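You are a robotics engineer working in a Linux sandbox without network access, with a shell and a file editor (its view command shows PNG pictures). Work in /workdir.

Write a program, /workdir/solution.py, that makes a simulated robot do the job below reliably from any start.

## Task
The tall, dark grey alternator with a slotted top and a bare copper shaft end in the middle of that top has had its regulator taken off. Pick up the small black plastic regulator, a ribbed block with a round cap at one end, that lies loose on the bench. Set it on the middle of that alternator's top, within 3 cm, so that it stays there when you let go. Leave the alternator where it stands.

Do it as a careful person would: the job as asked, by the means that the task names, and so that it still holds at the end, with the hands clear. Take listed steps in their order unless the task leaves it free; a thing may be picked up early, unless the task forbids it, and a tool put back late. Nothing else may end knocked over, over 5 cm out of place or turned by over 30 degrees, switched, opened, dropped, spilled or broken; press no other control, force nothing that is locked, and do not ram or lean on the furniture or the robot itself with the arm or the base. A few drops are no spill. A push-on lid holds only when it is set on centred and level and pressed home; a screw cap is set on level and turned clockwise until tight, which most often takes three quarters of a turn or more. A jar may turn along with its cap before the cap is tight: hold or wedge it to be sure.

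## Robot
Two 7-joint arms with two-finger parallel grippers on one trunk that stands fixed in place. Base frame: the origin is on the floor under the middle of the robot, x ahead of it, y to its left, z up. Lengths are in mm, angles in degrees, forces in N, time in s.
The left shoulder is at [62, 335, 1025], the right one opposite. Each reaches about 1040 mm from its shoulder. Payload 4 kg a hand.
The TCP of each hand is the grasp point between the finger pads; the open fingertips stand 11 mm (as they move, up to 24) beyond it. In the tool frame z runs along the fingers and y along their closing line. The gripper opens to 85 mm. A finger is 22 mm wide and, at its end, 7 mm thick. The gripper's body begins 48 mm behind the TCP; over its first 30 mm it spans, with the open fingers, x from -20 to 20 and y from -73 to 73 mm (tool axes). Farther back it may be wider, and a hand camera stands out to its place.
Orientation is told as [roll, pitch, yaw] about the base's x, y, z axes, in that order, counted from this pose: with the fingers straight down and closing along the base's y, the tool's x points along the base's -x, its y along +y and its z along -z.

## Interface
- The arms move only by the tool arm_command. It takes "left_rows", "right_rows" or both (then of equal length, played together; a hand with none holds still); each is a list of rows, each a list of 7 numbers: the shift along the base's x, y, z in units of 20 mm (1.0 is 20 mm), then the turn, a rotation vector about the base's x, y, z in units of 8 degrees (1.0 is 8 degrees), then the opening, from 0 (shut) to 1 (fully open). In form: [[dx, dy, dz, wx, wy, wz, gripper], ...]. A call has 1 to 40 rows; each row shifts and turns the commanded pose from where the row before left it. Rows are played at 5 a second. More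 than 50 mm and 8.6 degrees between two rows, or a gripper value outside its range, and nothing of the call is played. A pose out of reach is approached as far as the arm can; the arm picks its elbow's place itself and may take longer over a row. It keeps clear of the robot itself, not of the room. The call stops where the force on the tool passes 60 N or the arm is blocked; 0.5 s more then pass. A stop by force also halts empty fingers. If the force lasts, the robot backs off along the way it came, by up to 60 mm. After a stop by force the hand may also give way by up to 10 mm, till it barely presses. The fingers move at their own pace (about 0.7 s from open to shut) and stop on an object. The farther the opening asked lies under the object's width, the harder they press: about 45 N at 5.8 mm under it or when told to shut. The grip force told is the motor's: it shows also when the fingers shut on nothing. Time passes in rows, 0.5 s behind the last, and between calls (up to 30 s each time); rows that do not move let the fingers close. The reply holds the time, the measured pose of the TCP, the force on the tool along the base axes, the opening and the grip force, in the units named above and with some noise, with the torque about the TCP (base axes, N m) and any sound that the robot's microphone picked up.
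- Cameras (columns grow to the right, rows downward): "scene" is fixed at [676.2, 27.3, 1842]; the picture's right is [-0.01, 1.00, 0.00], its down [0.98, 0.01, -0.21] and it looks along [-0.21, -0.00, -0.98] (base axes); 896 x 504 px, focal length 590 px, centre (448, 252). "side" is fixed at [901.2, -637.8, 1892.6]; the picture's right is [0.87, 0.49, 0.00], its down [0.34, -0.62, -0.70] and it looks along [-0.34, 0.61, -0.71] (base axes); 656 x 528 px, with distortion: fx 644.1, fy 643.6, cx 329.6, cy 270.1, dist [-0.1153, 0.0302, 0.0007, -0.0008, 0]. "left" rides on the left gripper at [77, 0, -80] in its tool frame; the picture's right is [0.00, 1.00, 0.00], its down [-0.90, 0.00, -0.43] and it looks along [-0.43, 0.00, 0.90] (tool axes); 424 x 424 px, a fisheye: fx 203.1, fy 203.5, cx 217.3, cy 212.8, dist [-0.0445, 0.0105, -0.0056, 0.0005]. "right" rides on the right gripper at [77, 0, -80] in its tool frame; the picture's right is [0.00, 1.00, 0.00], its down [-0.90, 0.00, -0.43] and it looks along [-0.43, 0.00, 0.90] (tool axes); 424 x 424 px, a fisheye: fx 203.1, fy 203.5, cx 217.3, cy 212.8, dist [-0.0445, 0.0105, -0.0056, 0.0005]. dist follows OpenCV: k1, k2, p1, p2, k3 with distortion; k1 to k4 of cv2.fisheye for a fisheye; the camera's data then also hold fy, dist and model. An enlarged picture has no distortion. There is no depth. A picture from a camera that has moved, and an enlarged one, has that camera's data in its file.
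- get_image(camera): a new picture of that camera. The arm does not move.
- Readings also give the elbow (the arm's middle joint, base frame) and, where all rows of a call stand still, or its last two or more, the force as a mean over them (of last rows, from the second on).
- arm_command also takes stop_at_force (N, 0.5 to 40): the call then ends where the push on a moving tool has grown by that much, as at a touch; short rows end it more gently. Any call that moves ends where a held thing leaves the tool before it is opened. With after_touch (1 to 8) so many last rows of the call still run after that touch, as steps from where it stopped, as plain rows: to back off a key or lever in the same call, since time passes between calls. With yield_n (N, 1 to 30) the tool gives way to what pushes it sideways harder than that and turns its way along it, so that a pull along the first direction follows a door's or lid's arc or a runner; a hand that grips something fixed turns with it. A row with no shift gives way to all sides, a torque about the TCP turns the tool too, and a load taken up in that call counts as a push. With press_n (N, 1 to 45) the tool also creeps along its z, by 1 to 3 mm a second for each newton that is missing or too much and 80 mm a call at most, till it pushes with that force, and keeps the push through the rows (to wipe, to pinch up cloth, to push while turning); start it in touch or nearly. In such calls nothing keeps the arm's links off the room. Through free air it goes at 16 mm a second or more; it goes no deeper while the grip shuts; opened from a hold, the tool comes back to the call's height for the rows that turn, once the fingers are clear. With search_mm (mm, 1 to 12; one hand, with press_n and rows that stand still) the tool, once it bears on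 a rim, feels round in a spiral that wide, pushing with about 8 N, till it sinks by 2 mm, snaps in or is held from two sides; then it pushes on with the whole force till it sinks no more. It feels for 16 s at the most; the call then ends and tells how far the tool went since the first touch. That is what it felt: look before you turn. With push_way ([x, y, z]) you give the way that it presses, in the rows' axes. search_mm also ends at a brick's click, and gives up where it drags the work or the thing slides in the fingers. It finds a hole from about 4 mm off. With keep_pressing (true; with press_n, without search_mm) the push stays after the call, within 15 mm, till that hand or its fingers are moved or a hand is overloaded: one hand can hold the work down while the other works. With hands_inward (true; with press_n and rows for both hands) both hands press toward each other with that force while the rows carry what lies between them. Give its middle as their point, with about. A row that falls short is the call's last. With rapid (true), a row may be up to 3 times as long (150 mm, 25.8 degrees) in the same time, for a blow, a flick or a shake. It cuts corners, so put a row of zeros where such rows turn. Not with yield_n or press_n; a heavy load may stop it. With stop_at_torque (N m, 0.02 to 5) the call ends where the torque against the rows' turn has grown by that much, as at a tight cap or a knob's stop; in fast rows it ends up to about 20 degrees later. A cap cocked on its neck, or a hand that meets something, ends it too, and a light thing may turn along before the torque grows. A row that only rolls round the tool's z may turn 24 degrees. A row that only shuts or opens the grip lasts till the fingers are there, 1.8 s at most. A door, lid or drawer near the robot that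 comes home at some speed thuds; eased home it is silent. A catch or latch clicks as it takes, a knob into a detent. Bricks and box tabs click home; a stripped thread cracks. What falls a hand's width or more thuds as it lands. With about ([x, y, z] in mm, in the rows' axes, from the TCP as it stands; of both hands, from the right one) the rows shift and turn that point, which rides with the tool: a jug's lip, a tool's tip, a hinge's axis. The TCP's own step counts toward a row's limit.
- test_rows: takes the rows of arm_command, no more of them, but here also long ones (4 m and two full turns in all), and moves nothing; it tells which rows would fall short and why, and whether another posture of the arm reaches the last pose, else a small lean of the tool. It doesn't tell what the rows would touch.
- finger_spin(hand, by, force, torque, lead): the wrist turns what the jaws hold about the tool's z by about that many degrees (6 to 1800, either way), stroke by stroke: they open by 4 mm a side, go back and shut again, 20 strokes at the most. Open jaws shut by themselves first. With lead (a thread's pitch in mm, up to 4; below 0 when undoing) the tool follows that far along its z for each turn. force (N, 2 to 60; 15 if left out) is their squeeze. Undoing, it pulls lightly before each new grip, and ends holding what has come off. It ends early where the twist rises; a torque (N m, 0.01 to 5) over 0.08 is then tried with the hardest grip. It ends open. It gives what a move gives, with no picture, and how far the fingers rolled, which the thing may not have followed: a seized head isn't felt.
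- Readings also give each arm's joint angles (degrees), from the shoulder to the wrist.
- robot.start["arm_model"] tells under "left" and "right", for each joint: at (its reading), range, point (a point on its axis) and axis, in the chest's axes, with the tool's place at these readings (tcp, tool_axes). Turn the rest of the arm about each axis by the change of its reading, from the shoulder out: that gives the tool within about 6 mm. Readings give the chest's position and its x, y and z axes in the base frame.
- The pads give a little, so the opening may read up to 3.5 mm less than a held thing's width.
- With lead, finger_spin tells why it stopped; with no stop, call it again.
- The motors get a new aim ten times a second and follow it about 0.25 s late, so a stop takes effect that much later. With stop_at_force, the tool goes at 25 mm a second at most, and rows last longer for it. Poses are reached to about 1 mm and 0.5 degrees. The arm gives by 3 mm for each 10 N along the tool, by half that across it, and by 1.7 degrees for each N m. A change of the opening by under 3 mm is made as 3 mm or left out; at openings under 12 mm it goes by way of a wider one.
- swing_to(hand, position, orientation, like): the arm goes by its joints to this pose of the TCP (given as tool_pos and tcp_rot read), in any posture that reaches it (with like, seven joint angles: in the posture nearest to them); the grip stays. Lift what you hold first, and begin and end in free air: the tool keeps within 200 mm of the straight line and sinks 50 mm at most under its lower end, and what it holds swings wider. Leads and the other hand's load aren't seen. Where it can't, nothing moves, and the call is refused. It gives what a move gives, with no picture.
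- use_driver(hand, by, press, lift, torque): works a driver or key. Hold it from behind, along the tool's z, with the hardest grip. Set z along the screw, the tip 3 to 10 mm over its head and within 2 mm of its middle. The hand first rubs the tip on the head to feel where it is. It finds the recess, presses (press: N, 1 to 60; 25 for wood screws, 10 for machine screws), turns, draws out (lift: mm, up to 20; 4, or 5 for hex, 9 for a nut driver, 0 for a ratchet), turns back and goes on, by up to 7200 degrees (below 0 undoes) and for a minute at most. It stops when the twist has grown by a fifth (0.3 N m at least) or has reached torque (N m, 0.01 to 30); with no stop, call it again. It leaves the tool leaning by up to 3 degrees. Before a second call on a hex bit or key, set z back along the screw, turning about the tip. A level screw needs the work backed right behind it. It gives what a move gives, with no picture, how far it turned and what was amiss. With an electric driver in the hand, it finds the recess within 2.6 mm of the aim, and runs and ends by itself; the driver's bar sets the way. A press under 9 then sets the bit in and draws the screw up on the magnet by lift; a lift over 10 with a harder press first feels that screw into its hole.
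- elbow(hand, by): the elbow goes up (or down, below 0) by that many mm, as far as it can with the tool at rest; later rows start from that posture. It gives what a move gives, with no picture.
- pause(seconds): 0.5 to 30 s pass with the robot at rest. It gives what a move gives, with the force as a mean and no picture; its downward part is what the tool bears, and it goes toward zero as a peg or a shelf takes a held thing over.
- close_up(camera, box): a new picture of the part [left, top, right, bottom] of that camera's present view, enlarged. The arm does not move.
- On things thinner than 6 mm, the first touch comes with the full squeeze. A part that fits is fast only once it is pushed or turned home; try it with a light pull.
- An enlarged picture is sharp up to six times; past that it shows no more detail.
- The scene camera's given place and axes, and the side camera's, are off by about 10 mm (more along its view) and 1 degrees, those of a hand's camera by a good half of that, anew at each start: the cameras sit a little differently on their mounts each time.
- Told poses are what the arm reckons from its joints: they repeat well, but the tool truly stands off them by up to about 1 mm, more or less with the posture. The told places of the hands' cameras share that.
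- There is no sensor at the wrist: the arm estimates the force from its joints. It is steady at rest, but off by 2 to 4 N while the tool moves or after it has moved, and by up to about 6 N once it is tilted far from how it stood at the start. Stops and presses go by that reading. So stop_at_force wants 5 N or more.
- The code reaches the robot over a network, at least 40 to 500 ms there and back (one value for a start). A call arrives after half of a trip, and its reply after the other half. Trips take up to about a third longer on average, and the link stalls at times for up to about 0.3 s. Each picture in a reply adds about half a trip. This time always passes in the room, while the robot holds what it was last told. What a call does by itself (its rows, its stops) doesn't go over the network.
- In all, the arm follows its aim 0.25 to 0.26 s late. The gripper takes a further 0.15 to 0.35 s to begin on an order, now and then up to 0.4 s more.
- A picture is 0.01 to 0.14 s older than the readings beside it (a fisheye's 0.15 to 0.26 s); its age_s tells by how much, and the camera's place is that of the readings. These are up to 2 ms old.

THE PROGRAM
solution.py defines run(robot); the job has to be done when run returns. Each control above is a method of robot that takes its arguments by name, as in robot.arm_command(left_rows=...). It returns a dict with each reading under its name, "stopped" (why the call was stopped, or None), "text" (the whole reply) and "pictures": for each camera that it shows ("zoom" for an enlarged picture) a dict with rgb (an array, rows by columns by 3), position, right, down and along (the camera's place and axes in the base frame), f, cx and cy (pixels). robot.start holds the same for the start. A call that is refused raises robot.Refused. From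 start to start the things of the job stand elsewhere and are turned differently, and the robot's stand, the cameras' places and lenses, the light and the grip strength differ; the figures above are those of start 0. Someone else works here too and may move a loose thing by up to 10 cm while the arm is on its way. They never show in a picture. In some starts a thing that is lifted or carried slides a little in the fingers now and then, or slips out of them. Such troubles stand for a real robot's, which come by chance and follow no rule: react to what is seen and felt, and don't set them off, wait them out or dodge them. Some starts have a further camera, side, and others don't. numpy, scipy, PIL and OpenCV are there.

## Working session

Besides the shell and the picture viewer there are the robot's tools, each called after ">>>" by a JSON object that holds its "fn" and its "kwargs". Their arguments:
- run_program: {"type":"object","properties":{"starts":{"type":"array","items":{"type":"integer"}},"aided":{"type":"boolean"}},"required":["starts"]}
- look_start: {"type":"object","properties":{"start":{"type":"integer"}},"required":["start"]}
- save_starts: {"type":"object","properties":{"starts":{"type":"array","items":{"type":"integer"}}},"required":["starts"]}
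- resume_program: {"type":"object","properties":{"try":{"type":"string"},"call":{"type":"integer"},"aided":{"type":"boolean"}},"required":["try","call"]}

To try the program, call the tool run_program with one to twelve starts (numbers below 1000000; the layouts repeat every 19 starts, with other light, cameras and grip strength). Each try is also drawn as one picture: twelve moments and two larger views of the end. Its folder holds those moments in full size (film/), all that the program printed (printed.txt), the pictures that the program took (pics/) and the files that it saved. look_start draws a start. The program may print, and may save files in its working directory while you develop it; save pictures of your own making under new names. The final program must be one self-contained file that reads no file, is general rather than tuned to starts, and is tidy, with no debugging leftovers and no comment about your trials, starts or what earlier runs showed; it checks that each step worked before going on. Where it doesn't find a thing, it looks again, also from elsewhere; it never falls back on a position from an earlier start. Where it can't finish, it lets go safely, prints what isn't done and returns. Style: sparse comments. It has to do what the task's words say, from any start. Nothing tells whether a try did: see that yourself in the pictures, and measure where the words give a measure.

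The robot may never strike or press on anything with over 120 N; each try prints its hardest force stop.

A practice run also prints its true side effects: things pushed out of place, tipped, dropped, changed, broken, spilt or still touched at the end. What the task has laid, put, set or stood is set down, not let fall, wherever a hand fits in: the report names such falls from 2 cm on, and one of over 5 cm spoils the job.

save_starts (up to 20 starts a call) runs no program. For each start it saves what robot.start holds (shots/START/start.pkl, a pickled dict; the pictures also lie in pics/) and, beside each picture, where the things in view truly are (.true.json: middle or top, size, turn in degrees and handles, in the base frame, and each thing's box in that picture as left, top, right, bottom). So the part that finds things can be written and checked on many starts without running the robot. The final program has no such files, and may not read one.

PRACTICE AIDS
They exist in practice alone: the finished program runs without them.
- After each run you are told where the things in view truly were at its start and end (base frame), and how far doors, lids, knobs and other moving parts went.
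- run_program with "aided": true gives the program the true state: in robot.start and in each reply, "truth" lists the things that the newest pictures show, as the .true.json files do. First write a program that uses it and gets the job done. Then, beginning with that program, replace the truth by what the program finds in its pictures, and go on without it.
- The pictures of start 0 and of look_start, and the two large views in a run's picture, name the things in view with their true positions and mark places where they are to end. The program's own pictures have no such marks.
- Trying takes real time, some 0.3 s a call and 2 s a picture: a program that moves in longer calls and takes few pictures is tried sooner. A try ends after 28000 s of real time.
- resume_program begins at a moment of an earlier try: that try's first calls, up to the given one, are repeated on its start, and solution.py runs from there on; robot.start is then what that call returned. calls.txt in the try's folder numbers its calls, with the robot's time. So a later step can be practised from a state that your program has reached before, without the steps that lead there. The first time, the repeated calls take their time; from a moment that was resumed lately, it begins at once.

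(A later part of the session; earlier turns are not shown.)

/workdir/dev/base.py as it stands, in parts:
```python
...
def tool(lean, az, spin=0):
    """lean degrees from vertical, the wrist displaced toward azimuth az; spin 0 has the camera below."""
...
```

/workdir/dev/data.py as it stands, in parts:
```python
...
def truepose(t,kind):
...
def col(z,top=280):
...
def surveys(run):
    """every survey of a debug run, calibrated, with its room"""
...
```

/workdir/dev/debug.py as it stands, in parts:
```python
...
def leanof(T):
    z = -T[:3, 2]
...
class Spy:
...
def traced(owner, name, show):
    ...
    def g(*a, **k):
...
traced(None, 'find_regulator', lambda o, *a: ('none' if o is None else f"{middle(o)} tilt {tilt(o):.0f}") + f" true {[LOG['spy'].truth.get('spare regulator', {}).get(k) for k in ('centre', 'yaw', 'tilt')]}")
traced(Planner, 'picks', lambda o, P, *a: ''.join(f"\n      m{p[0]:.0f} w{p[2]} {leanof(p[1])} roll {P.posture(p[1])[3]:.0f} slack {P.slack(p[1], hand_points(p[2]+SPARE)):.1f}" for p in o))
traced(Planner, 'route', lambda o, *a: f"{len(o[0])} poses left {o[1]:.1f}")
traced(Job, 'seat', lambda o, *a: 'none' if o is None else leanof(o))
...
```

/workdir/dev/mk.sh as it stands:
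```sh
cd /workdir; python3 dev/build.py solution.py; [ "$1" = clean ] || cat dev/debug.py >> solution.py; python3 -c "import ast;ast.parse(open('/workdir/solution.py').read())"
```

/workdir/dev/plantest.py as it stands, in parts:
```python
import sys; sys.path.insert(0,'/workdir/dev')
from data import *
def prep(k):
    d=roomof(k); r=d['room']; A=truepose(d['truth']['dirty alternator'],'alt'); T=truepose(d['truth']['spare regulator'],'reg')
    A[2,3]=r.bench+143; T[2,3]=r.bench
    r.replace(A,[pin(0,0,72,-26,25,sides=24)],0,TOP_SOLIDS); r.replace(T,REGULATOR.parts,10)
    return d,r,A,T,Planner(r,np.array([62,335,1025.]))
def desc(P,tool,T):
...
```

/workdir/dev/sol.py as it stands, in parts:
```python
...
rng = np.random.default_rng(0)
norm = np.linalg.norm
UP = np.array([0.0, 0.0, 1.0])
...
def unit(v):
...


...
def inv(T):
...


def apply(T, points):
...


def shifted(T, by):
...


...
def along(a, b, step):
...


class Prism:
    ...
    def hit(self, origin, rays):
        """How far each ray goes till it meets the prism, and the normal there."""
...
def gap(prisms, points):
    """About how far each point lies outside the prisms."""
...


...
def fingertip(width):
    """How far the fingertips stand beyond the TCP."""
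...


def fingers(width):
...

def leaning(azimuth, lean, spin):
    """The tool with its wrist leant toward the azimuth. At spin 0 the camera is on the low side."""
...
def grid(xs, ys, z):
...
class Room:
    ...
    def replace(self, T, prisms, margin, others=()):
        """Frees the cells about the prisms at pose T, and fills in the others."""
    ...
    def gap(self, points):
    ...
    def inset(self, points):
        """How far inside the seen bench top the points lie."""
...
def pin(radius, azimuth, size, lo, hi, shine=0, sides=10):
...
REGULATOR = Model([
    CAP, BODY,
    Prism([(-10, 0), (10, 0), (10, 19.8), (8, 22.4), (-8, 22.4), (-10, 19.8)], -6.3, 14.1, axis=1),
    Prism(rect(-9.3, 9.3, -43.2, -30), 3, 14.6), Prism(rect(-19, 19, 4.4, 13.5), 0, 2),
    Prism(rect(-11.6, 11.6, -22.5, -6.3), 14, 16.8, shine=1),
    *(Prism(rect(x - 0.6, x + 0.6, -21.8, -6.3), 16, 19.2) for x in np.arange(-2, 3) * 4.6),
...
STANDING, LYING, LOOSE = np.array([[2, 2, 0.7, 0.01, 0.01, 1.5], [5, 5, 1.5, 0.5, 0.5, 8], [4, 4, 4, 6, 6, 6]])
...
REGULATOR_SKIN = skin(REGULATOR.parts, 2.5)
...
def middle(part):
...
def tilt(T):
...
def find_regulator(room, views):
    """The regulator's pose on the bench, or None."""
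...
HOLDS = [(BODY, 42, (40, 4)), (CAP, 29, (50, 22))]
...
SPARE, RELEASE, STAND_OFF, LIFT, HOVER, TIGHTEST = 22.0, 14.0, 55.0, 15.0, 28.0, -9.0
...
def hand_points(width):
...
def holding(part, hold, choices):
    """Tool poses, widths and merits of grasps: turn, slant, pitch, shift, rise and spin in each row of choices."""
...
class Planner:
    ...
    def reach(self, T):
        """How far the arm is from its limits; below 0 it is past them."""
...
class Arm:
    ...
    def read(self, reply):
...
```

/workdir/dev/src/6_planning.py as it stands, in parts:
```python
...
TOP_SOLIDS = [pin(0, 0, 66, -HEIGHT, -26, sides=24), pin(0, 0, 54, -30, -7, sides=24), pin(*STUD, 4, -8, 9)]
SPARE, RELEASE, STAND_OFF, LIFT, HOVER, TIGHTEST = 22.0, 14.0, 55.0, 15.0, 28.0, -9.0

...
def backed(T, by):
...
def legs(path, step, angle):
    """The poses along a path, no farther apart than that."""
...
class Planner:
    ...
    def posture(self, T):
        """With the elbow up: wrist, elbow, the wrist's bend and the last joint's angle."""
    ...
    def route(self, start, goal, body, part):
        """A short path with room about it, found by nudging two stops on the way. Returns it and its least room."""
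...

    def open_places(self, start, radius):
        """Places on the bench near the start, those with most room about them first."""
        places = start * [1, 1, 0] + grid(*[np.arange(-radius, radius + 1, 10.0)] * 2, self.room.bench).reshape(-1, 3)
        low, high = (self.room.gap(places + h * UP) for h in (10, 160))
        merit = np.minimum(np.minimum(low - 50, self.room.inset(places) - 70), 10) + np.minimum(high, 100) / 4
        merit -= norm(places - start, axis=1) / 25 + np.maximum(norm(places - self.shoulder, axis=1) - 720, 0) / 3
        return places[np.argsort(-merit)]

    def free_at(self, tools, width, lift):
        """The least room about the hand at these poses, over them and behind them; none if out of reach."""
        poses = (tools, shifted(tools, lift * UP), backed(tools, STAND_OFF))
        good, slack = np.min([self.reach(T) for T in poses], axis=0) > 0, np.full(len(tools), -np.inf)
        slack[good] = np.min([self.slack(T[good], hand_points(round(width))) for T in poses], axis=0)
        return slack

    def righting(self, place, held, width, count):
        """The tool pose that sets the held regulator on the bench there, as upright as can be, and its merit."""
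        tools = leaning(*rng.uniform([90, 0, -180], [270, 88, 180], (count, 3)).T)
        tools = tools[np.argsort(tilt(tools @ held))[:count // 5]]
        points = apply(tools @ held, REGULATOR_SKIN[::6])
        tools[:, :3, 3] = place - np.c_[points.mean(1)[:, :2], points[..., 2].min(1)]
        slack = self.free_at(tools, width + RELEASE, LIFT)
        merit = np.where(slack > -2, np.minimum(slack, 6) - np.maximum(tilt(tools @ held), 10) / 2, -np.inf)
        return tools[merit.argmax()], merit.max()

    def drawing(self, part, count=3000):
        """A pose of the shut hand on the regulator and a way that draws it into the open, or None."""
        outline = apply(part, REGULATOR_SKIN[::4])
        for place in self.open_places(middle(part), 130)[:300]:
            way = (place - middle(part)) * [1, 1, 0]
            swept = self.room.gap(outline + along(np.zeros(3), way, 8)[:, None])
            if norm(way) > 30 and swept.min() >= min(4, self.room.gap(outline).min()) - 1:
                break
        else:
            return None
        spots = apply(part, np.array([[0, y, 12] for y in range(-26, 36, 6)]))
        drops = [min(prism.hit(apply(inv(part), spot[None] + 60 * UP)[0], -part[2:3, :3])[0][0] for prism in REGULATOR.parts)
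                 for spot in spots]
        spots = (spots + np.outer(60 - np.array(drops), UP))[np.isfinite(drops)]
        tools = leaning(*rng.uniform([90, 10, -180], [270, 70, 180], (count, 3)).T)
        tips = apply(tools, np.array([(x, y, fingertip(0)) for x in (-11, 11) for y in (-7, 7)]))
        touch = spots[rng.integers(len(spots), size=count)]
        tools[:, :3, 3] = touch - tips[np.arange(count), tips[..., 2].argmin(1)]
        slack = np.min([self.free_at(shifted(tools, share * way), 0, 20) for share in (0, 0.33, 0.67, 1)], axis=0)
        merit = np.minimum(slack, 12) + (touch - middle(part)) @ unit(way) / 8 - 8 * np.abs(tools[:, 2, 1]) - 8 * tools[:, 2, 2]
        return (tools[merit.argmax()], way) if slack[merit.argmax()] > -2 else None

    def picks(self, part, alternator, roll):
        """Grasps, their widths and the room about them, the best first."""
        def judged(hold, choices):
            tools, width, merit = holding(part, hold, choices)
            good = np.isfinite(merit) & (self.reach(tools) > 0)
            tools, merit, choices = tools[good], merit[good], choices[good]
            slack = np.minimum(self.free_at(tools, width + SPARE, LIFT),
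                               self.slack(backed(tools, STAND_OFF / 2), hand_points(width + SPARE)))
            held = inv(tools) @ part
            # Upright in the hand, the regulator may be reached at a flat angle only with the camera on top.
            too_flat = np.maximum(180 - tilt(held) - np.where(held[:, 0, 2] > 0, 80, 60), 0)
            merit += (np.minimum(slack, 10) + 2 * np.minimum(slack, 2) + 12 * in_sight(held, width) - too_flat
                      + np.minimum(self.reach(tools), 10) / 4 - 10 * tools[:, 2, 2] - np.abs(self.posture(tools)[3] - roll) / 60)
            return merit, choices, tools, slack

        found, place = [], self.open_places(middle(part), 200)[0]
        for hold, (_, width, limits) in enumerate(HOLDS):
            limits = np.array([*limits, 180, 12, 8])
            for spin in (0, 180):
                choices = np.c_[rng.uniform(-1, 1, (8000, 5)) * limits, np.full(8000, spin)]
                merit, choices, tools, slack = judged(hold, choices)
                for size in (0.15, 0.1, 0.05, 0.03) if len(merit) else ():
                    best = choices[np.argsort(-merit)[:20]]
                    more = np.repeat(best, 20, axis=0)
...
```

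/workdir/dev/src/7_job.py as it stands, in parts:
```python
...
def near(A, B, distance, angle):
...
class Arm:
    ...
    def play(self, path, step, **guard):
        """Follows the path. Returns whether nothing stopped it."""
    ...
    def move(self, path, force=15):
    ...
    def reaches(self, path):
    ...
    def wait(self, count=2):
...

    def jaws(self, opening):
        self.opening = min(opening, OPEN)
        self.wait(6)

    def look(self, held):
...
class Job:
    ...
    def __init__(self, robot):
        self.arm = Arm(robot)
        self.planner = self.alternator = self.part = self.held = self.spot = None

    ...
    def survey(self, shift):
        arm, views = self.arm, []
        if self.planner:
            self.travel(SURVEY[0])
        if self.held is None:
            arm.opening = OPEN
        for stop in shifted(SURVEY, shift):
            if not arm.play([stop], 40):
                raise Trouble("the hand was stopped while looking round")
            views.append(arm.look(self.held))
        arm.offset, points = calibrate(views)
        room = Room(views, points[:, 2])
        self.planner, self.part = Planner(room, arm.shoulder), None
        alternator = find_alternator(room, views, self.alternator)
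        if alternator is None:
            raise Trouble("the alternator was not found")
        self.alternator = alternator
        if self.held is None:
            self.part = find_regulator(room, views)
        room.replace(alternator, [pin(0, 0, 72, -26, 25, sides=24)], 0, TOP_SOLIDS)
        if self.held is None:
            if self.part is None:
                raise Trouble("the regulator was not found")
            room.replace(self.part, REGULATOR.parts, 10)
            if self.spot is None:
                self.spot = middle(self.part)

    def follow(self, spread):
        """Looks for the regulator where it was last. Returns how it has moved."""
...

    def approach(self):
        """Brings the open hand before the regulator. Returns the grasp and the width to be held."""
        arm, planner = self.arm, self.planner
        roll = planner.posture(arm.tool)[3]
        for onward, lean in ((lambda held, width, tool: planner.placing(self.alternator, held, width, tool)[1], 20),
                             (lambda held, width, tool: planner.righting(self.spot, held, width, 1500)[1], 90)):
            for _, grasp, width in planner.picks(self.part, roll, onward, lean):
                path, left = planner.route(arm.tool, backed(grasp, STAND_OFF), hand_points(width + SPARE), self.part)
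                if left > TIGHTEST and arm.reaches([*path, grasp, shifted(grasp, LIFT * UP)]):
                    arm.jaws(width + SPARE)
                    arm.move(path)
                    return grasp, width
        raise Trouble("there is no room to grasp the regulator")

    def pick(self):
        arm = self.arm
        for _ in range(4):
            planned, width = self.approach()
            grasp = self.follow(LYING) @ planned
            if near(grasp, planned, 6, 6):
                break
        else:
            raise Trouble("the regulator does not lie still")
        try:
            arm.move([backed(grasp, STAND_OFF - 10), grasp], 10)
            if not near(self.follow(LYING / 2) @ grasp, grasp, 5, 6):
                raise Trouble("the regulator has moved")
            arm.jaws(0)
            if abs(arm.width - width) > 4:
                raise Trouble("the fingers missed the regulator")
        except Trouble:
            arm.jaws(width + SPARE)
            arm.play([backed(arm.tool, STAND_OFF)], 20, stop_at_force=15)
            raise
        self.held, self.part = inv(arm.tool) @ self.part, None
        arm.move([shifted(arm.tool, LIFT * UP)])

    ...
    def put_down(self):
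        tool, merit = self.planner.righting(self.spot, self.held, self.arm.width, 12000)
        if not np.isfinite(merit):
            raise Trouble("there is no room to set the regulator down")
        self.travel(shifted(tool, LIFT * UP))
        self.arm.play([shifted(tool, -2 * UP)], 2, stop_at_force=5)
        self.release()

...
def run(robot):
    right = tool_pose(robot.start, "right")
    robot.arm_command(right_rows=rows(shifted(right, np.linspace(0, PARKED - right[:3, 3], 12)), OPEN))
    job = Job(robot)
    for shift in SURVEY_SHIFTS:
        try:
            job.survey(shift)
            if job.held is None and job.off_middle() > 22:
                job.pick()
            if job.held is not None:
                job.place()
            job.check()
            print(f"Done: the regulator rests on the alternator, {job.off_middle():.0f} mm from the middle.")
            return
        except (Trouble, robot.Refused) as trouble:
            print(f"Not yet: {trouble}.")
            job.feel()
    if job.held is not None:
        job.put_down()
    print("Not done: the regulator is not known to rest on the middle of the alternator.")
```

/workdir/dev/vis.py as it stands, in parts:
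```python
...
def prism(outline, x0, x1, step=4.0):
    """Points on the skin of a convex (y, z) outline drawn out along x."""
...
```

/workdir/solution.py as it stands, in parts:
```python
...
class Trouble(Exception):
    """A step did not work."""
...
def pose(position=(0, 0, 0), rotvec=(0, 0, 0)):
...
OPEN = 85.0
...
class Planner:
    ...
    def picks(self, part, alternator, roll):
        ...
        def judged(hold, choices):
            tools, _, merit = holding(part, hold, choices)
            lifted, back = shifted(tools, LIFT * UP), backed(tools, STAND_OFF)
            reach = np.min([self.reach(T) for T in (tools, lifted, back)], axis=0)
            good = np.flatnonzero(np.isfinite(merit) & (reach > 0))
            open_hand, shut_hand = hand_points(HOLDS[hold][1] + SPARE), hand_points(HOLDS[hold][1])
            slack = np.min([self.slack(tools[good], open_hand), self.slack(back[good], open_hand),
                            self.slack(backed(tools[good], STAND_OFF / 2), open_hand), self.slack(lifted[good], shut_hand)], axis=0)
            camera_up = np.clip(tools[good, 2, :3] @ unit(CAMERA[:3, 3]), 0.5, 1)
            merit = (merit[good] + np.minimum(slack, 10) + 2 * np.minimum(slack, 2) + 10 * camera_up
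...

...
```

View /workdir/pics/a.png

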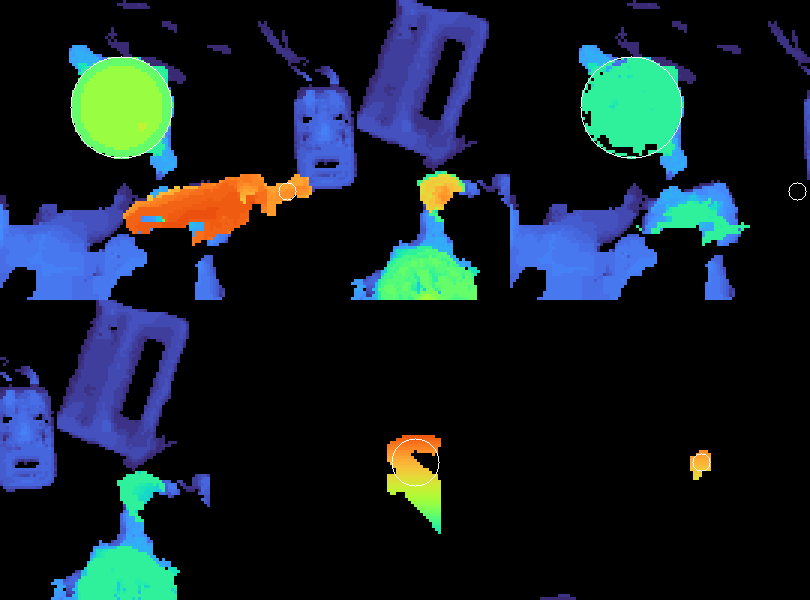

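View /workdir/pics/b.png

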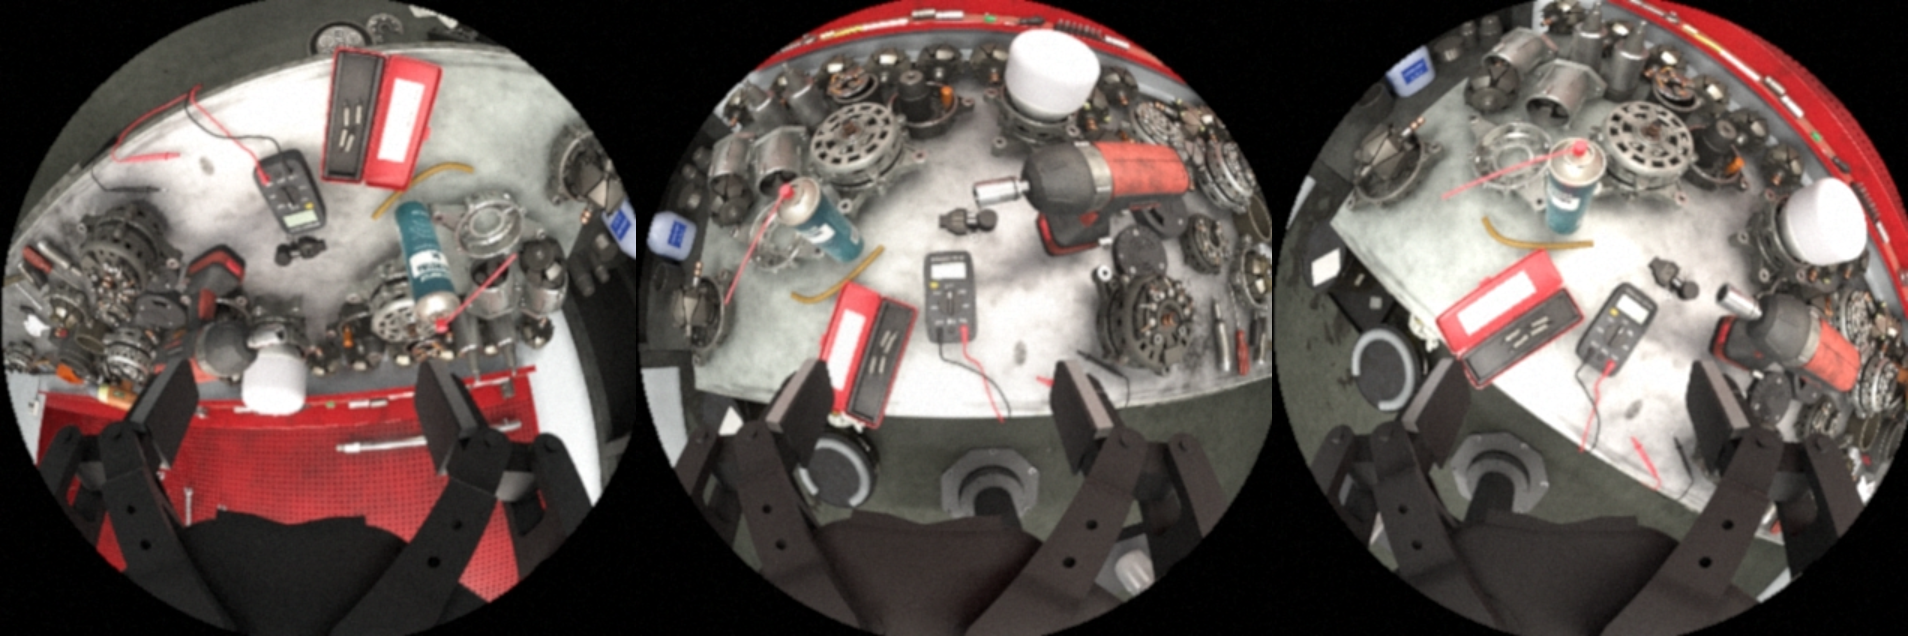

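```bash
cd /workdir && python3 - <<'E'
import re
p='dev/src/6_planning.py'; s=open(p).read()
a=s.index('    def open_places'); b=s.index('    def free_at')
s=s[:a]+'''    def openness(self, start):
        """A grid of places on the bench about the start, and how well each suits for grasping."""
        places = start * [1, 1, 0] + grid(*[np.arange(-240, 241, 8.0)] * 2, self.room.bench)
        low, high = (self.room.gap(places + h * UP) for h in (10, 160))
        merit = np.minimum(np.minimum(low - 50, self.room.inset(places) - 70), 10) + np.minimum(high, 100) / 4
        return places, merit - np.maximum(norm(places - self.shoulder, axis=-1) - 720, 0) / 3

    def open_place(self, start):
        places, merit = self.openness(start)
        return places.reshape(-1, 3)[np.argmax(merit - norm(places - start, axis=-1) / 25)]

'''+s[b:]
a=s.index('    def drawing'); b=s.index('    def picks')
s=s[:a]+'''    def ways_out(self, part):
        """Straight, free shifts of the regulator along the bench, those that lead farthest toward the open first."""
        places, merit = self.openness(middle(part))
        ways, outline = (places - middle(part)) * [1, 1, 0], apply(part, REGULATOR_SKIN[::4])
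        need = min(8, self.room.gap(outline).min()) - 1
        free = self.room.gap(outline + ways[..., None, :]).min(-1) >= need
        rest = -25 * merit
        for _ in range(len(rest)):
            rest = ndimage.grey_erosion(np.where(free, rest, np.inf), structure=-8 * norm(np.indices((3, 3)) - 1, axis=0))
        gain = np.where(free, rest[len(rest) // 2, len(rest) // 2] - rest, 0).ravel()
        ways, found = ways.reshape(-1, 3), []
        for i in np.argsort(0.7 * norm(ways, axis=1) - gain):
            if gain[i] > 20 and len(found) < 6 and all(norm(ways[i] - way) > 25 for way in found):
                if self.room.gap(outline + along(np.zeros(3), ways[i], 8)[:, None]).min() >= need - 1:
                    found.append(ways[i])
        return found

    def sliding(self, part, count=4000):
        """A pose of the shut fingers on top of the regulator and a way to slide it, or None."""
        spots = apply(part, np.array([[0, y, 12] for y in range(-20, 30, 4)])) + 60 * UP
        drops = [min(prism.hit(spot, -part[2:3, :3])[0][0] for prism in REGULATOR.parts) for spot in apply(inv(part), spots)]
        touch = rng.choice(spots - np.outer(drops, UP), count)
        tools = leaning(*rng.uniform([90, 10, -180], [270, 70, 180], (count, 3)).T)
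        tips = apply(tools, np.array([(x, y, fingertip(0)) for x in (-11, 11) for y in (-8, 8)]))
        tools[:, :3, 3] = touch - tips[np.arange(count), tips[..., 2].argmin(1)]
        slack = self.free_at(tools, 0, LIFT)
        good = slack > -2
        good[good] = gap(fingers(0), apply(inv(tools[good]) @ part, REGULATOR_SKIN[::4])).min(1) > -1
        tools, touch, slack = tools[good], touch[good], slack[good]
        for way in self.ways_out(part) if good.any() else ():
            least = np.min([slack, *(self.free_at(shifted(tools, share * way), 0, LIFT) for share in (0.33, 0.67, 1))], axis=0)
            merit = np.minimum(least, 12) + (touch - middle(part)) @ unit(way) / 8 - 8 * tools[:, 2, 2]
            if least.max() > -2:
                return tools[np.where(least > -2, merit, -np.inf).argmax()], way
        return None

'''+s[b:]
s=s.replace("self.open_places(middle(part), 200)[0]","self.open_place(middle(part))")
open(p,'w').write(s)
E
cat > /tmp/t.py <<'E'
import sys; sys.path.insert(0,'/workdir/dev')
from plantest import *
s=surveys('013_start8')[0](1); r=s['room']; A=truepose(s['truth']['dirty alternator'],'alt'); T=find_regulator(r,s['views'])
r.replace(A,[pin(0,0,72,-26,25,sides=24)],0,TOP_SOLIDS); r.replace(T,REGULATOR.parts,10); P=Planner(r,np.array([62,335,1025.]))
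cases=[(P,A,T)]
for k in ('o14','o18'):
    d,r,A,T,P=prep(k); cases.append((P,A,T))
ims=[]
for P,A,T in cases:
    r=P.room; S=5; x0,y0=((A[:2,3]+[-140,-60]-r.corner[:2])/4).astype(int)
    m=r.solid[x0:x0+100,y0:y0+100,:10]; im=cv2.resize(col((m*(5+4*np.arange(1,11))).max(2),50),None,fx=S,fy=S,interpolation=0)
    for leg in range(4):
        for p in apply(T,REGULATOR_SKIN[::4]): cv2.circle(im,(int(((p[1]-r.corner[1])/4-y0)*S),int(((p[0]-r.corner[0])/4-x0)*S)),1,(255,255-60*leg,255),-1)
        pk=P.picks(T,A,-90); print('picks',[round(p[2],1) for p in pk])
        if pk and pk[0][2]>3: break
        t=time.time(); print('  ways',[w[:2].tolist() for w in P.ways_out(T)],time.time()-t)
        D=P.sliding(T); print('   draw',D and (apply(inv(T),D[0][None,:3,3])[0],desc(P,D[0],T),D[0][2,1].round(2),D[1],P.free_at(D[0][None],0,20),P.free_at(shifted(D[0],D[1])[None],0,20)),time.time()-t)
        if D is None: break
        T=shifted(T,D[1])
    ims.append(im)
cv2.imwrite('pics/a.png',np.hstack(ims))
E
python3 /tmp/t.py
```

```text
picks []
  ways [[-80.0, 24.000000000000007], [-56.0, 16.000000000000007], [-32.0, 24.000000000000007]] 0.35495638847351074
   draw (array([ 10.77,  15.3 , -24.45]), 'lean 65 az 170 flip roll -113 reach 24', np.float64(-0.69), array([-80.,  24.,  -0.]), array([-1.76]), array([7.48])) 1.580272912979126
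picks [np.float64(-7.5), np.float64(8.8), np.float64(-6.9), np.float64(9.5), np.float64(10.1), np.float64(-7.2), np.float64(9.7), np.float64(6.7), np.float64(11.8)]
  ways [[-48.0, -16.0], [-24.0, -8.0], [-40.0, -40.0], [-16.0, -32.0], [-72.0, -8.0], [-64.0, -48.0]] 0.2541177272796631
   draw (array([  3.88,  -4.08, -24.06]), 'lean 15 az 192 low roll 135 reach 30', np.float64(0.0), array([-48., -16.,  -0.]), array([23.46]), array([17.93])) 3.160963296890259
picks [np.float64(9.4), np.float64(10.0), np.float64(12.1), np.float64(8.2), np.float64(7.3), np.float64(8.1), np.float64(9.0), np.float64(10.9), np.float64(10.0)]
picks [np.float64(-7.2), np.float64(-7.5), np.float64(-7.3)]
  ways [[-32.0, -56.0], [-24.0, -32.0], [0.0, -24.0], [8.0, -48.0]] 0.36820054054260254
   draw (array([  8.96, -15.2 ,  45.29]), 'lean 49 az 150 flip roll 36 reach 11', np.float64(0.36), array([  0., -24.,  -0.]), array([0.1]), array([-0.38])) 1.2129080295562744
picks []
  ways [[-72.0, -56.0], [-104.0, -80.0], [-48.0, -40.0], [-128.0, -104.0], [-24.0, -24.0]] 0.3320796489715576
   draw None 1.0927343368530273
picks [np.float64(1.5), np.float64(2.1), np.float64(3.3), np.float64(2.0), np.float64(2.3), np.float64(2.8)]
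  ways [[-152.0, -16.0], [-128.0, -24.0], [-104.0, -16.0], [-144.0, 8.0], [-80.0, -24.0], [-136.0, -48.0]] 0.2347261905670166
   draw (array([-1.52, 45.61, 49.42]), 'lean 68 az 193 flip roll -126 reach 39', np.float64(-0.37), array([-152.,  -16.,   -0.]), array([10.3]), array([14.89])) 1.4638230800628662
picks [np.float64(10.1), np.float64(9.0), np.float64(10.8), np.float64(17.0), np.float64(18.0), np.float64(18.5), np.float64(10.1), np.float64(10.5), np.float64(10.3), np.float64(17.0), np.float64(17.4), np.float64(17.2)]
```

```bash
cd /workdir && cat > /tmp/t3.py <<'E'
import sys; sys.path.insert(0,'/workdir/dev')
from plantest import *
d,r,A,T,P=prep('o14')
# library of grasps
lib=[]
for hold,(_,width,limits) in enumerate(HOLDS):
    limits=np.array([*limits,180,12,8])
    for spin in (0,180):
        ch=np.c_[rng.uniform(-1,1,(30000,5))*limits,np.full(30000,spin)]
        tools,w,m=holding(T,hold,ch); g=np.isfinite(m); lib.append((tools[g],w)); print(hold,spin,g.sum())
o=apply(T,REGULATOR_SKIN[::4])
print('dy:   ',*[f'{dy:6d}' for dy in range(-80,81,20)])
for dx in range(-60,41,20):
    row=[]
    for dy in range(-80,81,20):
        if r.gap(o+[dx,dy,0]).min()<3: row.append('     x'); continue
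        best=-99
        for tools,w in lib:
            t=shifted(tools,[dx,dy,0]); t=t[P.reach(t)>0][:1200]
            if len(t): best=max(best,P.free_at(t,w+SPARE,LIFT).max())
        row.append(f'{best:6.0f}')
    print(f'{dx:6d}',*row)
E
python3 /tmp/t3.py
```

```text
0 0 210
0 180 163
1 0 1734
1 180 1772
dy:       -80    -60    -40    -20      0     20     40     60     80
   -60      x      4      x      x      x      x      x      x      x
   -40      x     -5      x      x      x      x      x      x      x
   -20      x    -11    -10    -11      x      x      x      x     -5
     0      x      x    -12    -11     -8     -4     -3     -3     -6
    20      x      x    -12    -12     -7     -9     -5     -7     -5
    40      x    -12    -12    -12    -10     -7     -6     -5      x
```

```bash
cd /workdir && cat > /tmp/t3.py <<'E'
import sys; sys.path.insert(0,'/workdir/dev')
from plantest import *
d,r,A,T,P=prep('o14')
part=T; count=30000
ys=np.arange(-28,36,4)
spots = apply(part, np.array([[0, y, 12] for y in ys])) + 60 * UP
drops = [min(prism.hit(spot, -part[2:3, :3])[0][0] for prism in REGULATOR.parts) for spot in apply(inv(part), spots)]
k=rng.integers(len(ys),size=count); touch=(spots - np.outer(drops, UP))[k]
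par=rng.uniform([110, 30, -180], [240, 85, 180], (count, 3))
tools = leaning(*par.T)
tips = apply(tools, np.array([(x, y, fingertip(0)) for x in (-11, 11) for y in (-8, 8)]))
tools[:, :3, 3] = touch - tips[np.arange(count), tips[..., 2].argmin(1)]
g=gap(fingers(0), apply(inv(tools) @ part, REGULATOR_SKIN[::8])).min(1) > -1
g&=P.reach(tools)>-30
tools,par,k=tools[g],par[g],k[g]; print(g.sum())
S=[]
for w in [(0,0),(0,-20),(-10,-40),(-30,-56),(-60,-70),(-100,-80)]:
    t=shifted(tools,[*w,0]); s=np.concatenate([np.minimum(P.slack(c,hand_points(0)),P.slack(shifted(c,8*UP),hand_points(0))) for c in np.array_split(t,10)]); s[P.reach(t)<0]=-99; S.append(s)
    print(w,[(s[i].round(),par[i].round().tolist(),int(ys[k[i]])) for i in np.argsort(-s)[:4]])
for n in range(2,7):
    s=np.min(S[:n],0); print(n,[(s[i].round(),par[i].round().tolist(),int(ys[k[i]])) for i in np.argsort(-s)[:4]])
E
python3 /tmp/t3.py
```

```text
24747
(0, 0) [(np.float64(13.0), [134.0, 46.0, 167.0], -12), (np.float64(13.0), [135.0, 45.0, 161.0], -12), (np.float64(13.0), [127.0, 52.0, 161.0], 12), (np.float64(12.0), [135.0, 45.0, 171.0], -20)]
(0, -20) [(np.float64(13.0), [138.0, 49.0, 154.0], -16), (np.float64(11.0), [131.0, 50.0, 151.0], -8), (np.float64(11.0), [137.0, 51.0, 152.0], -12), (np.float64(10.0), [131.0, 52.0, 151.0], 4)]
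(-10, -40) [(np.float64(12.0), [124.0, 52.0, 152.0], -20), (np.float64(12.0), [124.0, 46.0, 150.0], -28), (np.float64(11.0), [176.0, 66.0, -126.0], 24), (np.float64(10.0), [128.0, 53.0, 146.0], -16)]
(-30, -56) [(np.float64(17.0), [184.0, 72.0, -173.0], 20), (np.float64(16.0), [182.0, 69.0, -148.0], 16), (np.float64(15.0), [193.0, 73.0, -159.0], 0), (np.float64(15.0), [182.0, 76.0, -155.0], 24)]
(-60, -70) [(np.float64(28.0), [190.0, 59.0, 101.0], 4), (np.float64(25.0), [182.0, 48.0, -6.0], -8), (np.float64(24.0), [192.0, 48.0, 3.0], -8), (np.float64(23.0), [177.0, 53.0, -132.0], -8)]
(-100, -80) [(np.float64(37.0), [163.0, 43.0, -148.0], 4), (np.float64(36.0), [189.0, 42.0, 100.0], -4), (np.float64(36.0), [183.0, 42.0, 98.0], 4), (np.float64(36.0), [158.0, 43.0, 89.0], 16)]
2 [(np.float64(6.0), [144.0, 50.0, 168.0], -24), (np.float64(6.0), [149.0, 54.0, 153.0], -4), (np.float64(6.0), [138.0, 36.0, -15.0], -28), (np.float64(5.0), [139.0, 48.0, 149.0], -8)]
3 [(np.float64(2.0), [145.0, 39.0, -87.0], -28), (np.float64(-0.0), [130.0, 43.0, -114.0], -16), (np.float64(-0.0), [130.0, 46.0, -123.0], -20), (np.float64(-0.0), [160.0, 39.0, -84.0], -28)]
4 [(np.float64(-1.0), [177.0, 63.0, -115.0], 16), (np.float64(-2.0), [132.0, 42.0, -116.0], -24), (np.float64(-2.0), [168.0, 64.0, -126.0], 28), (np.float64(-3.0), [195.0, 54.0, -17.0], -16)]
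5 [(np.float64(-2.0), [132.0, 42.0, -116.0], -24), (np.float64(-3.0), [195.0, 54.0, -17.0], -16), (np.float64(-3.0), [184.0, 55.0, -19.0], 12), (np.float64(-4.0), [132.0, 43.0, -118.0], -24)]
6 [(np.float64(-3.0), [132.0, 42.0, -116.0], -24), (np.float64(-4.0), [132.0, 43.0, -118.0], -24), (np.float64(-4.0), [130.0, 44.0, -119.0], -12), (np.float64(-4.0), [130.0, 46.0, -125.0], -4)]
```

```bash
cd /workdir && python3 - <<'E'
p='dev/src/6_planning.py'; s=open(p).read()
a=s.index('    def free_at'); b=s.index('    def righting')
s=s[:a]+'''    def free_at(self, tools, width, lift=LIFT):
        """The least room about the hand at these poses, over them and behind them; none if out of reach."""
        poses, body = (tools, shifted(tools, lift * UP), backed(tools, STAND_OFF)), hand_points(round(width))
        slack = np.where(np.min([self.reach(T) for T in poses], axis=0) > 0, 0, -np.inf)
        for points in (body[::12], body):
            good = slack > TIGHTEST
            slack[good] = np.min([self.slack(T[good], points) for T in poses], axis=0)
        return slack

'''+s[b:]
s=s.replace("def free_at(self, tools, width, lift=LIFT)","def free_at(self, tools, width)").replace("shifted(tools, lift * UP)","shifted(tools, LIFT * UP)")
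s=s.replace("self.free_at(tools, width + RELEASE, LIFT)","self.free_at(tools, width + RELEASE)").replace("self.free_at(tools, width + SPARE, LIFT)","self.free_at(tools, width + SPARE)")
a=s.index('    def ways_out'); b=s.index('    def picks')
s=s[:a]+'''    def ways_out(self, part):
        """Straight, free shifts of the regulator along the bench, and how much nearer to the open each brings it."""
        places, merit = self.openness(middle(part))
        ways, outline = (places - middle(part)) * [1, 1, 0], apply(part, REGULATOR_SKIN[::4])
        need = min(8, self.room.gap(outline).min()) - 1
        free = self.room.gap(outline + ways[..., None, :]).min(-1) >= need
        rest = -25 * merit
        for _ in range(len(rest)):
            rest = ndimage.grey_erosion(np.where(free, rest, np.inf), structure=-8 * norm(np.indices((3, 3)) - 1, axis=0))
        gain = np.where(free, rest[len(rest) // 2, len(rest) // 2] - rest, 0).ravel()
        ways, found = ways.reshape(-1, 3), []
        for i in np.argsort(-gain):
            if gain[i] > max(12, 0.7 * norm(ways[i])) and all(norm(ways[i] - way) > 0.3 * norm(way) for way, _ in found):
                if self.room.gap(outline + along(np.zeros(3), ways[i], 8)[:, None]).min() >= need - 1:
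                    found.append((ways[i], gain[i]))
        return found

    def sliding(self, part, count=30000):
        """A pose of the shut fingers on top of the regulator and a way to slide it, or None."""
        spots = apply(part, np.array([[0, y, 12] for y in range(-24, 30, 4)])) + 60 * UP
        drops = [min(prism.hit(spot, -part[2:3, :3])[0][0] for prism in REGULATOR.parts) for spot in apply(inv(part), spots)]
        touch = rng.choice(spots - np.outer(drops, UP), count)
        tools = leaning(*rng.uniform([90, 10, -180], [270, 72, 180], (count, 3)).T)
        tips = apply(tools, np.array([(x, y, fingertip(0)) for x in (-11, 11) for y in (-8, 8)]))
        tools[:, :3, 3] = touch - tips[np.arange(count), tips[..., 2].argmin(1)]
        slack = self.free_at(tools, 0)
        good = np.argsort(-slack)[:1000]
        good = good[gap(fingers(0)[:2], apply(inv(tools[good]) @ part, REGULATOR_SKIN[::4])).min(1) > -1]
        found = []
        for way, gain in self.ways_out(part):
            least = slack[good]
            for shift in np.linspace(0, way, int(norm(way) / 25) + 2)[1:]:
                left = least > -3
                least[left] = np.minimum(least[left], self.free_at(shifted(tools[good[left]], shift), 0))
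            merit = np.minimum(least, 8) + gain / 12 + (touch[good] - middle(part)) @ unit(way) / 15 - 5 * tools[good, 2, 2]
            found += [(merit[i], tools[good[i]], way) for i in np.flatnonzero(least > -3)]
        return max(found, key=lambda f: f[0])[1:] if found else None

'''+s[b:]
open(p,'w').write(s)
E
sed -i 's/P.free_at(D\[0\]\[None\],0,20)/P.free_at(D[0][None],0)/; s/P.free_at(shifted(D\[0\],D\[1\])\[None\],0,20)/P.free_at(shifted(D[0],D[1])[None],0)/; s/\[w\[:2\].tolist() for w in P.ways_out(T)\]/[(*w[:2].round().astype(int).tolist(),int(g)) for w,g in P.ways_out(T)]/; s/range(4)/range(6)/; s/round(p\[2\],1)/float(round(p[2],1))/; s/255-60\*leg/255-40*leg/' /tmp/t.py; python3 /tmp/t.py
```

```text
picks []
  ways [(-80, 24, 89), (-56, 16, 69), (-48, 32, 54), (-32, 24, 41), (-24, 8, 27), (-16, 24, 25), (-16, 8, 19), (-16, 0, 16), (-8, 16, 14)] 0.38423657417297363
   draw (array([ 11.51, -27.12, -24.53]), 'lean 54 az 143 flip roll -141 reach 8', np.float64(-0.79), array([-80.,  24.,  -0.]), array([-1.7]), array([4.])) 5.697622060775757
picks [-7.6, 8.1, -7.5, -6.6, 10.9, 10.4, 8.9, 10.6, 7.9]
  ways [(-48, -32, 54), (-56, -16, 54), (-40, -8, 43), (-32, -24, 38), (-24, -8, 27), (-24, 0, 24), (-16, -24, 22), (-16, -8, 19), (-16, 0, 16), (-8, -16, 14)] 0.44640183448791504
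   draw (array([ -3.21, -25.72, -27.26]), 'lean 20 az 149 low roll -85 reach 32', np.float64(0.34), array([-48., -32.,  -0.]), array([23.2]), array([19.95])) 28.787681341171265
picks [4.4, 2.9, 5.6, 10.5, 9.9, 11.5, 8.8, 8.6, 9.6]
picks [-8.5, -5.8, -8.4, -7.4]
  ways [(-32, -56, 69), (-16, -40, 46), (0, -48, 33), (-16, -24, 30), (0, -32, 27), (-8, -16, 19), (0, -16, 16), (8, -16, 12)] 0.6071658134460449
   draw (array([10.92, -4.85, 47.47]), 'lean 54 az 146 flip roll 63 reach 12', np.float64(0.37), array([  0., -16.,  -0.]), array([6.23]), array([7.27])) 5.293588161468506
picks []
  ways [(-48, -48, 72), (-24, -40, 45), (-24, -24, 33), (-8, -32, 25), (-16, -16, 22), (-8, -16, 19), (-16, -8, 14)] 0.5814952850341797
   draw (array([  9.05, -21.78,  44.82]), 'lean 52 az 139 flip roll 53 reach 21', np.float64(0.39), array([ -8., -16.,  -0.]), array([5.03]), array([7.32])) 4.275347948074341
picks []
  ways [(-120, -88, 123), (-80, -64, 93), (-56, -40, 72), (-32, -24, 41), (-16, -24, 25), (-8, -16, 14), (-16, -8, 14)] 0.5086915493011475
   draw (array([15.87, 13.06, 50.61]), 'lean 64 az 161 flip roll -140 reach 7', np.float64(-0.65), array([-120.,  -88.,   -0.]), array([-1.73]), array([6.41])) 4.38112473487854
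picks [9.0, 10.9, 10.9, 11.0, 9.6, 10.9, 9.9, 9.4, 7.4, 7.9, 3.4, 0.5]
picks [2.0, 1.2, 3.5, 2.2, 3.3, 5.1]
  ways [(-152, -24, 159), (-112, 0, 112), (-112, -48, 109), (-80, -24, 87), (-72, 0, 72), (-56, -16, 62), (-48, 0, 48), (-40, -24, 47), (-32, -8, 35), (-24, -16, 30), (-32, 8, 28), (-24, 0, 24), (-16, -8, 19), (-16, 0, 16), (-8, -16, 14), (-16, 8, 12)] 0.3504297733306885
   draw (array([ 0.87, 40.59, 52.74]), 'lean 56 az 167 flip roll -125 reach 9', np.float64(-0.57), array([-152.,  -24.,   -0.]), array([10.44]), array([24.8])) 7.394732236862183
picks [13.5, 10.5, 15.6, 18.1, 12.4, 16.4, 14.9, 13.3, 16.2, 17.6, 19.0, 16.5]
```

```bash
cd /workdir && python3 - <<'E'
p='dev/src/7_job.py'; s=open(p).read()
a=s.index('    def approach'); b=s.index('    def pick(self)')
s=s[:a]+'''    def go_before(self, tool, opening):
        """Brings the hand a little way behind that pose. Returns whether there was a free way."""
        arm, narrow = self.arm, min(self.arm.opening, opening)
        path, left = self.planner.route(arm.tool, backed(tool, STAND_OFF), hand_points(round(narrow)), self.part)
        if left < TIGHTEST or not arm.reaches([*path, tool, shifted(tool, LIFT * UP)]):
            return False
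        arm.jaws(narrow)
        arm.move(path)
        arm.jaws(opening)
        return True

    def slide(self):
        """Slides the regulator toward the open under the shut fingers. Returns whether there was room to try."""
        arm, (planned, way) = self.arm, self.planner.sliding(self.part)
        if way is None or not self.go_before(shifted(planned, 6 * UP), 0):
            return False
        touch = self.follow(LYING) @ planned
        if near(touch, planned, 6, 6):
            arm.move([backed(shifted(touch, 6 * UP), STAND_OFF - 10), shifted(touch, 6 * UP)], 10)
            arm.play([shifted(touch, -4 * UP)], 2, stop_at_force=5)
            start = arm.tool
            for stop in legs([start, shifted(start, way)], 25, 6):
                if not arm.play([stop], 5, press_n=10, push_way=[0, 0, -1]) or arm.tool[2, 3] < start[2, 3] - 5:
                    break
            self.part = shifted(self.part, (arm.tool - start)[:3, 3] * [1, 1, 0])
            above = shifted(arm.tool, 10 * UP)
            arm.move([above, backed(above, STAND_OFF)], 25)
            self.follow(2 * LYING)
        return True

    def approach(self):
        """Brings the open hand before the regulator, making room first if need be. Returns the grasp and its width."""
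        for slides in range(8):
            picks = self.planner.picks(self.part, self.alternator, self.planner.posture(self.arm.tool)[3])
            for grasp, width, slack in picks:
                if slack > TIGHT and self.go_before(grasp, width + SPARE):
                    return grasp, width
            if slides == 7 or not self.slide():
                break
        for grasp, width, slack in picks:
            if slack <= TIGHT and self.go_before(grasp, width + SPARE):
                return grasp, width
        raise Trouble("there is no room to grasp the regulator")

'''+s[b:]
s=s.replace("self.planner = self.alternator = self.part = self.held = self.spot = None","self.planner = self.alternator = self.part = self.held = None")
s=s.replace('''            if self.spot is None:
                self.spot = middle(self.part)
''','')
s=s.replace("        tool, merit = self.planner.righting(self.spot, self.held, self.arm.width, 12000)",
"        place = self.planner.open_place(self.arm.tool[:3, 3])\n        tool, merit = self.planner.righting(place, self.held, self.arm.width, 12000)")
s=s.replace('''    def jaws(self, opening):
        self.opening = min(opening, OPEN)
        self.wait(6)
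''','''    def jaws(self, opening):
        self.opening = min(opening, OPEN)
        self.wait(6)
''')
s=s.replace('''    if job.held is not None:
        job.put_down()
    print''','''    if job.held is not None:
        try:
            job.put_down()
        except (Trouble, robot.Refused) as trouble:
            print(f"The regulator is still in the fingers: {trouble}.")
    print''')
open(p,'w').write(s)
p='dev/src/6_planning.py'; s=open(p).read()
s=s.replace("SPARE, RELEASE, STAND_OFF, LIFT, HOVER, TIGHTEST = 22.0, 14.0, 55.0, 15.0, 28.0, -9.0","SPARE, RELEASE, STAND_OFF, LIFT, HOVER = 22.0, 14.0, 55.0, 15.0, 28.0\nTIGHT, TIGHTEST = -2.5, -9.0")
s=s.replace("slack > -2,","slack > TIGHT,").replace("least > -3","least > TIGHT")
s=s.replace('''a way to slide it, or None."""''','''a way to slide it; None for both if there is no room."""''')
s=s.replace("return max(found, key=lambda f: f[0])[1:] if found else None","return max(found, key=lambda f: f[0], default=(0, None, None))[1:]")
open(p,'w').write(s)
p='dev/debug.py'; s=open(p).read()
a=s.index("traced(Planner, 'picks'"); b=s.index("traced(Planner, 'route'")
s=s[:a]+'''traced(Planner, 'picks', lambda o, P, *a: f"{len(o)}" + ''.join(f"\\n      w{p[1]} {leanof(p[0])} roll {P.posture(p[0])[3]:.0f} slack {p[2]:.1f}" for p in o[:3]))
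traced(Planner, 'sliding', lambda o, P, *a: 'none' if o[0] is None else f"{leanof(o[0])} way {o[1]}")
traced(Planner, 'righting', lambda o, P, pl, held, w, n: None if n < 5000 else f"{leanof(o[0])} merit {o[1]:.0f} tilt {tilt(o[0] @ held):.0f}")
'''+s[b:]
open(p,'w').write(s)
E
sh dev/mk.sh; cat dev/lg.py dev/build.py; python3 -m pyflakes solution.py 2>/dev/null | head
```

```text
import sys,re
# prints a run's log without the survey moves
for d in sys.argv[1:]:
    print('==',d)
    for l in open(f'/workdir/runs/{d}/log.txt'):
        if 'gNone' in l and 'w85' in l or 'calibrate' in l or ' test every' in l or ' zoom' in l and '-z' not in d and 0: continue
        l=re.sub(r' +',' ',l.rstrip()); l=re.sub(r'F\[[^]]*\] ','',l); l=l.replace('the force on the tool changed by as much as was asked','TOUCH'); l=re.sub(r'; the commanded.*','',l)
        l=re.sub(r'\(\d+\.\ds\) ','',l).replace('.0,',',').replace('.0]',']').replace('(left hand)','').replace('[ ','[')
        print(l[:200])
import glob,sys
out=sys.argv[1] if len(sys.argv)>1 else '/workdir/dev/sol.py'
open(out,'w').write(''.join(open(f).read() for f in sorted(glob.glob('/workdir/dev/src/*.py'))).rstrip()+'\n')
```

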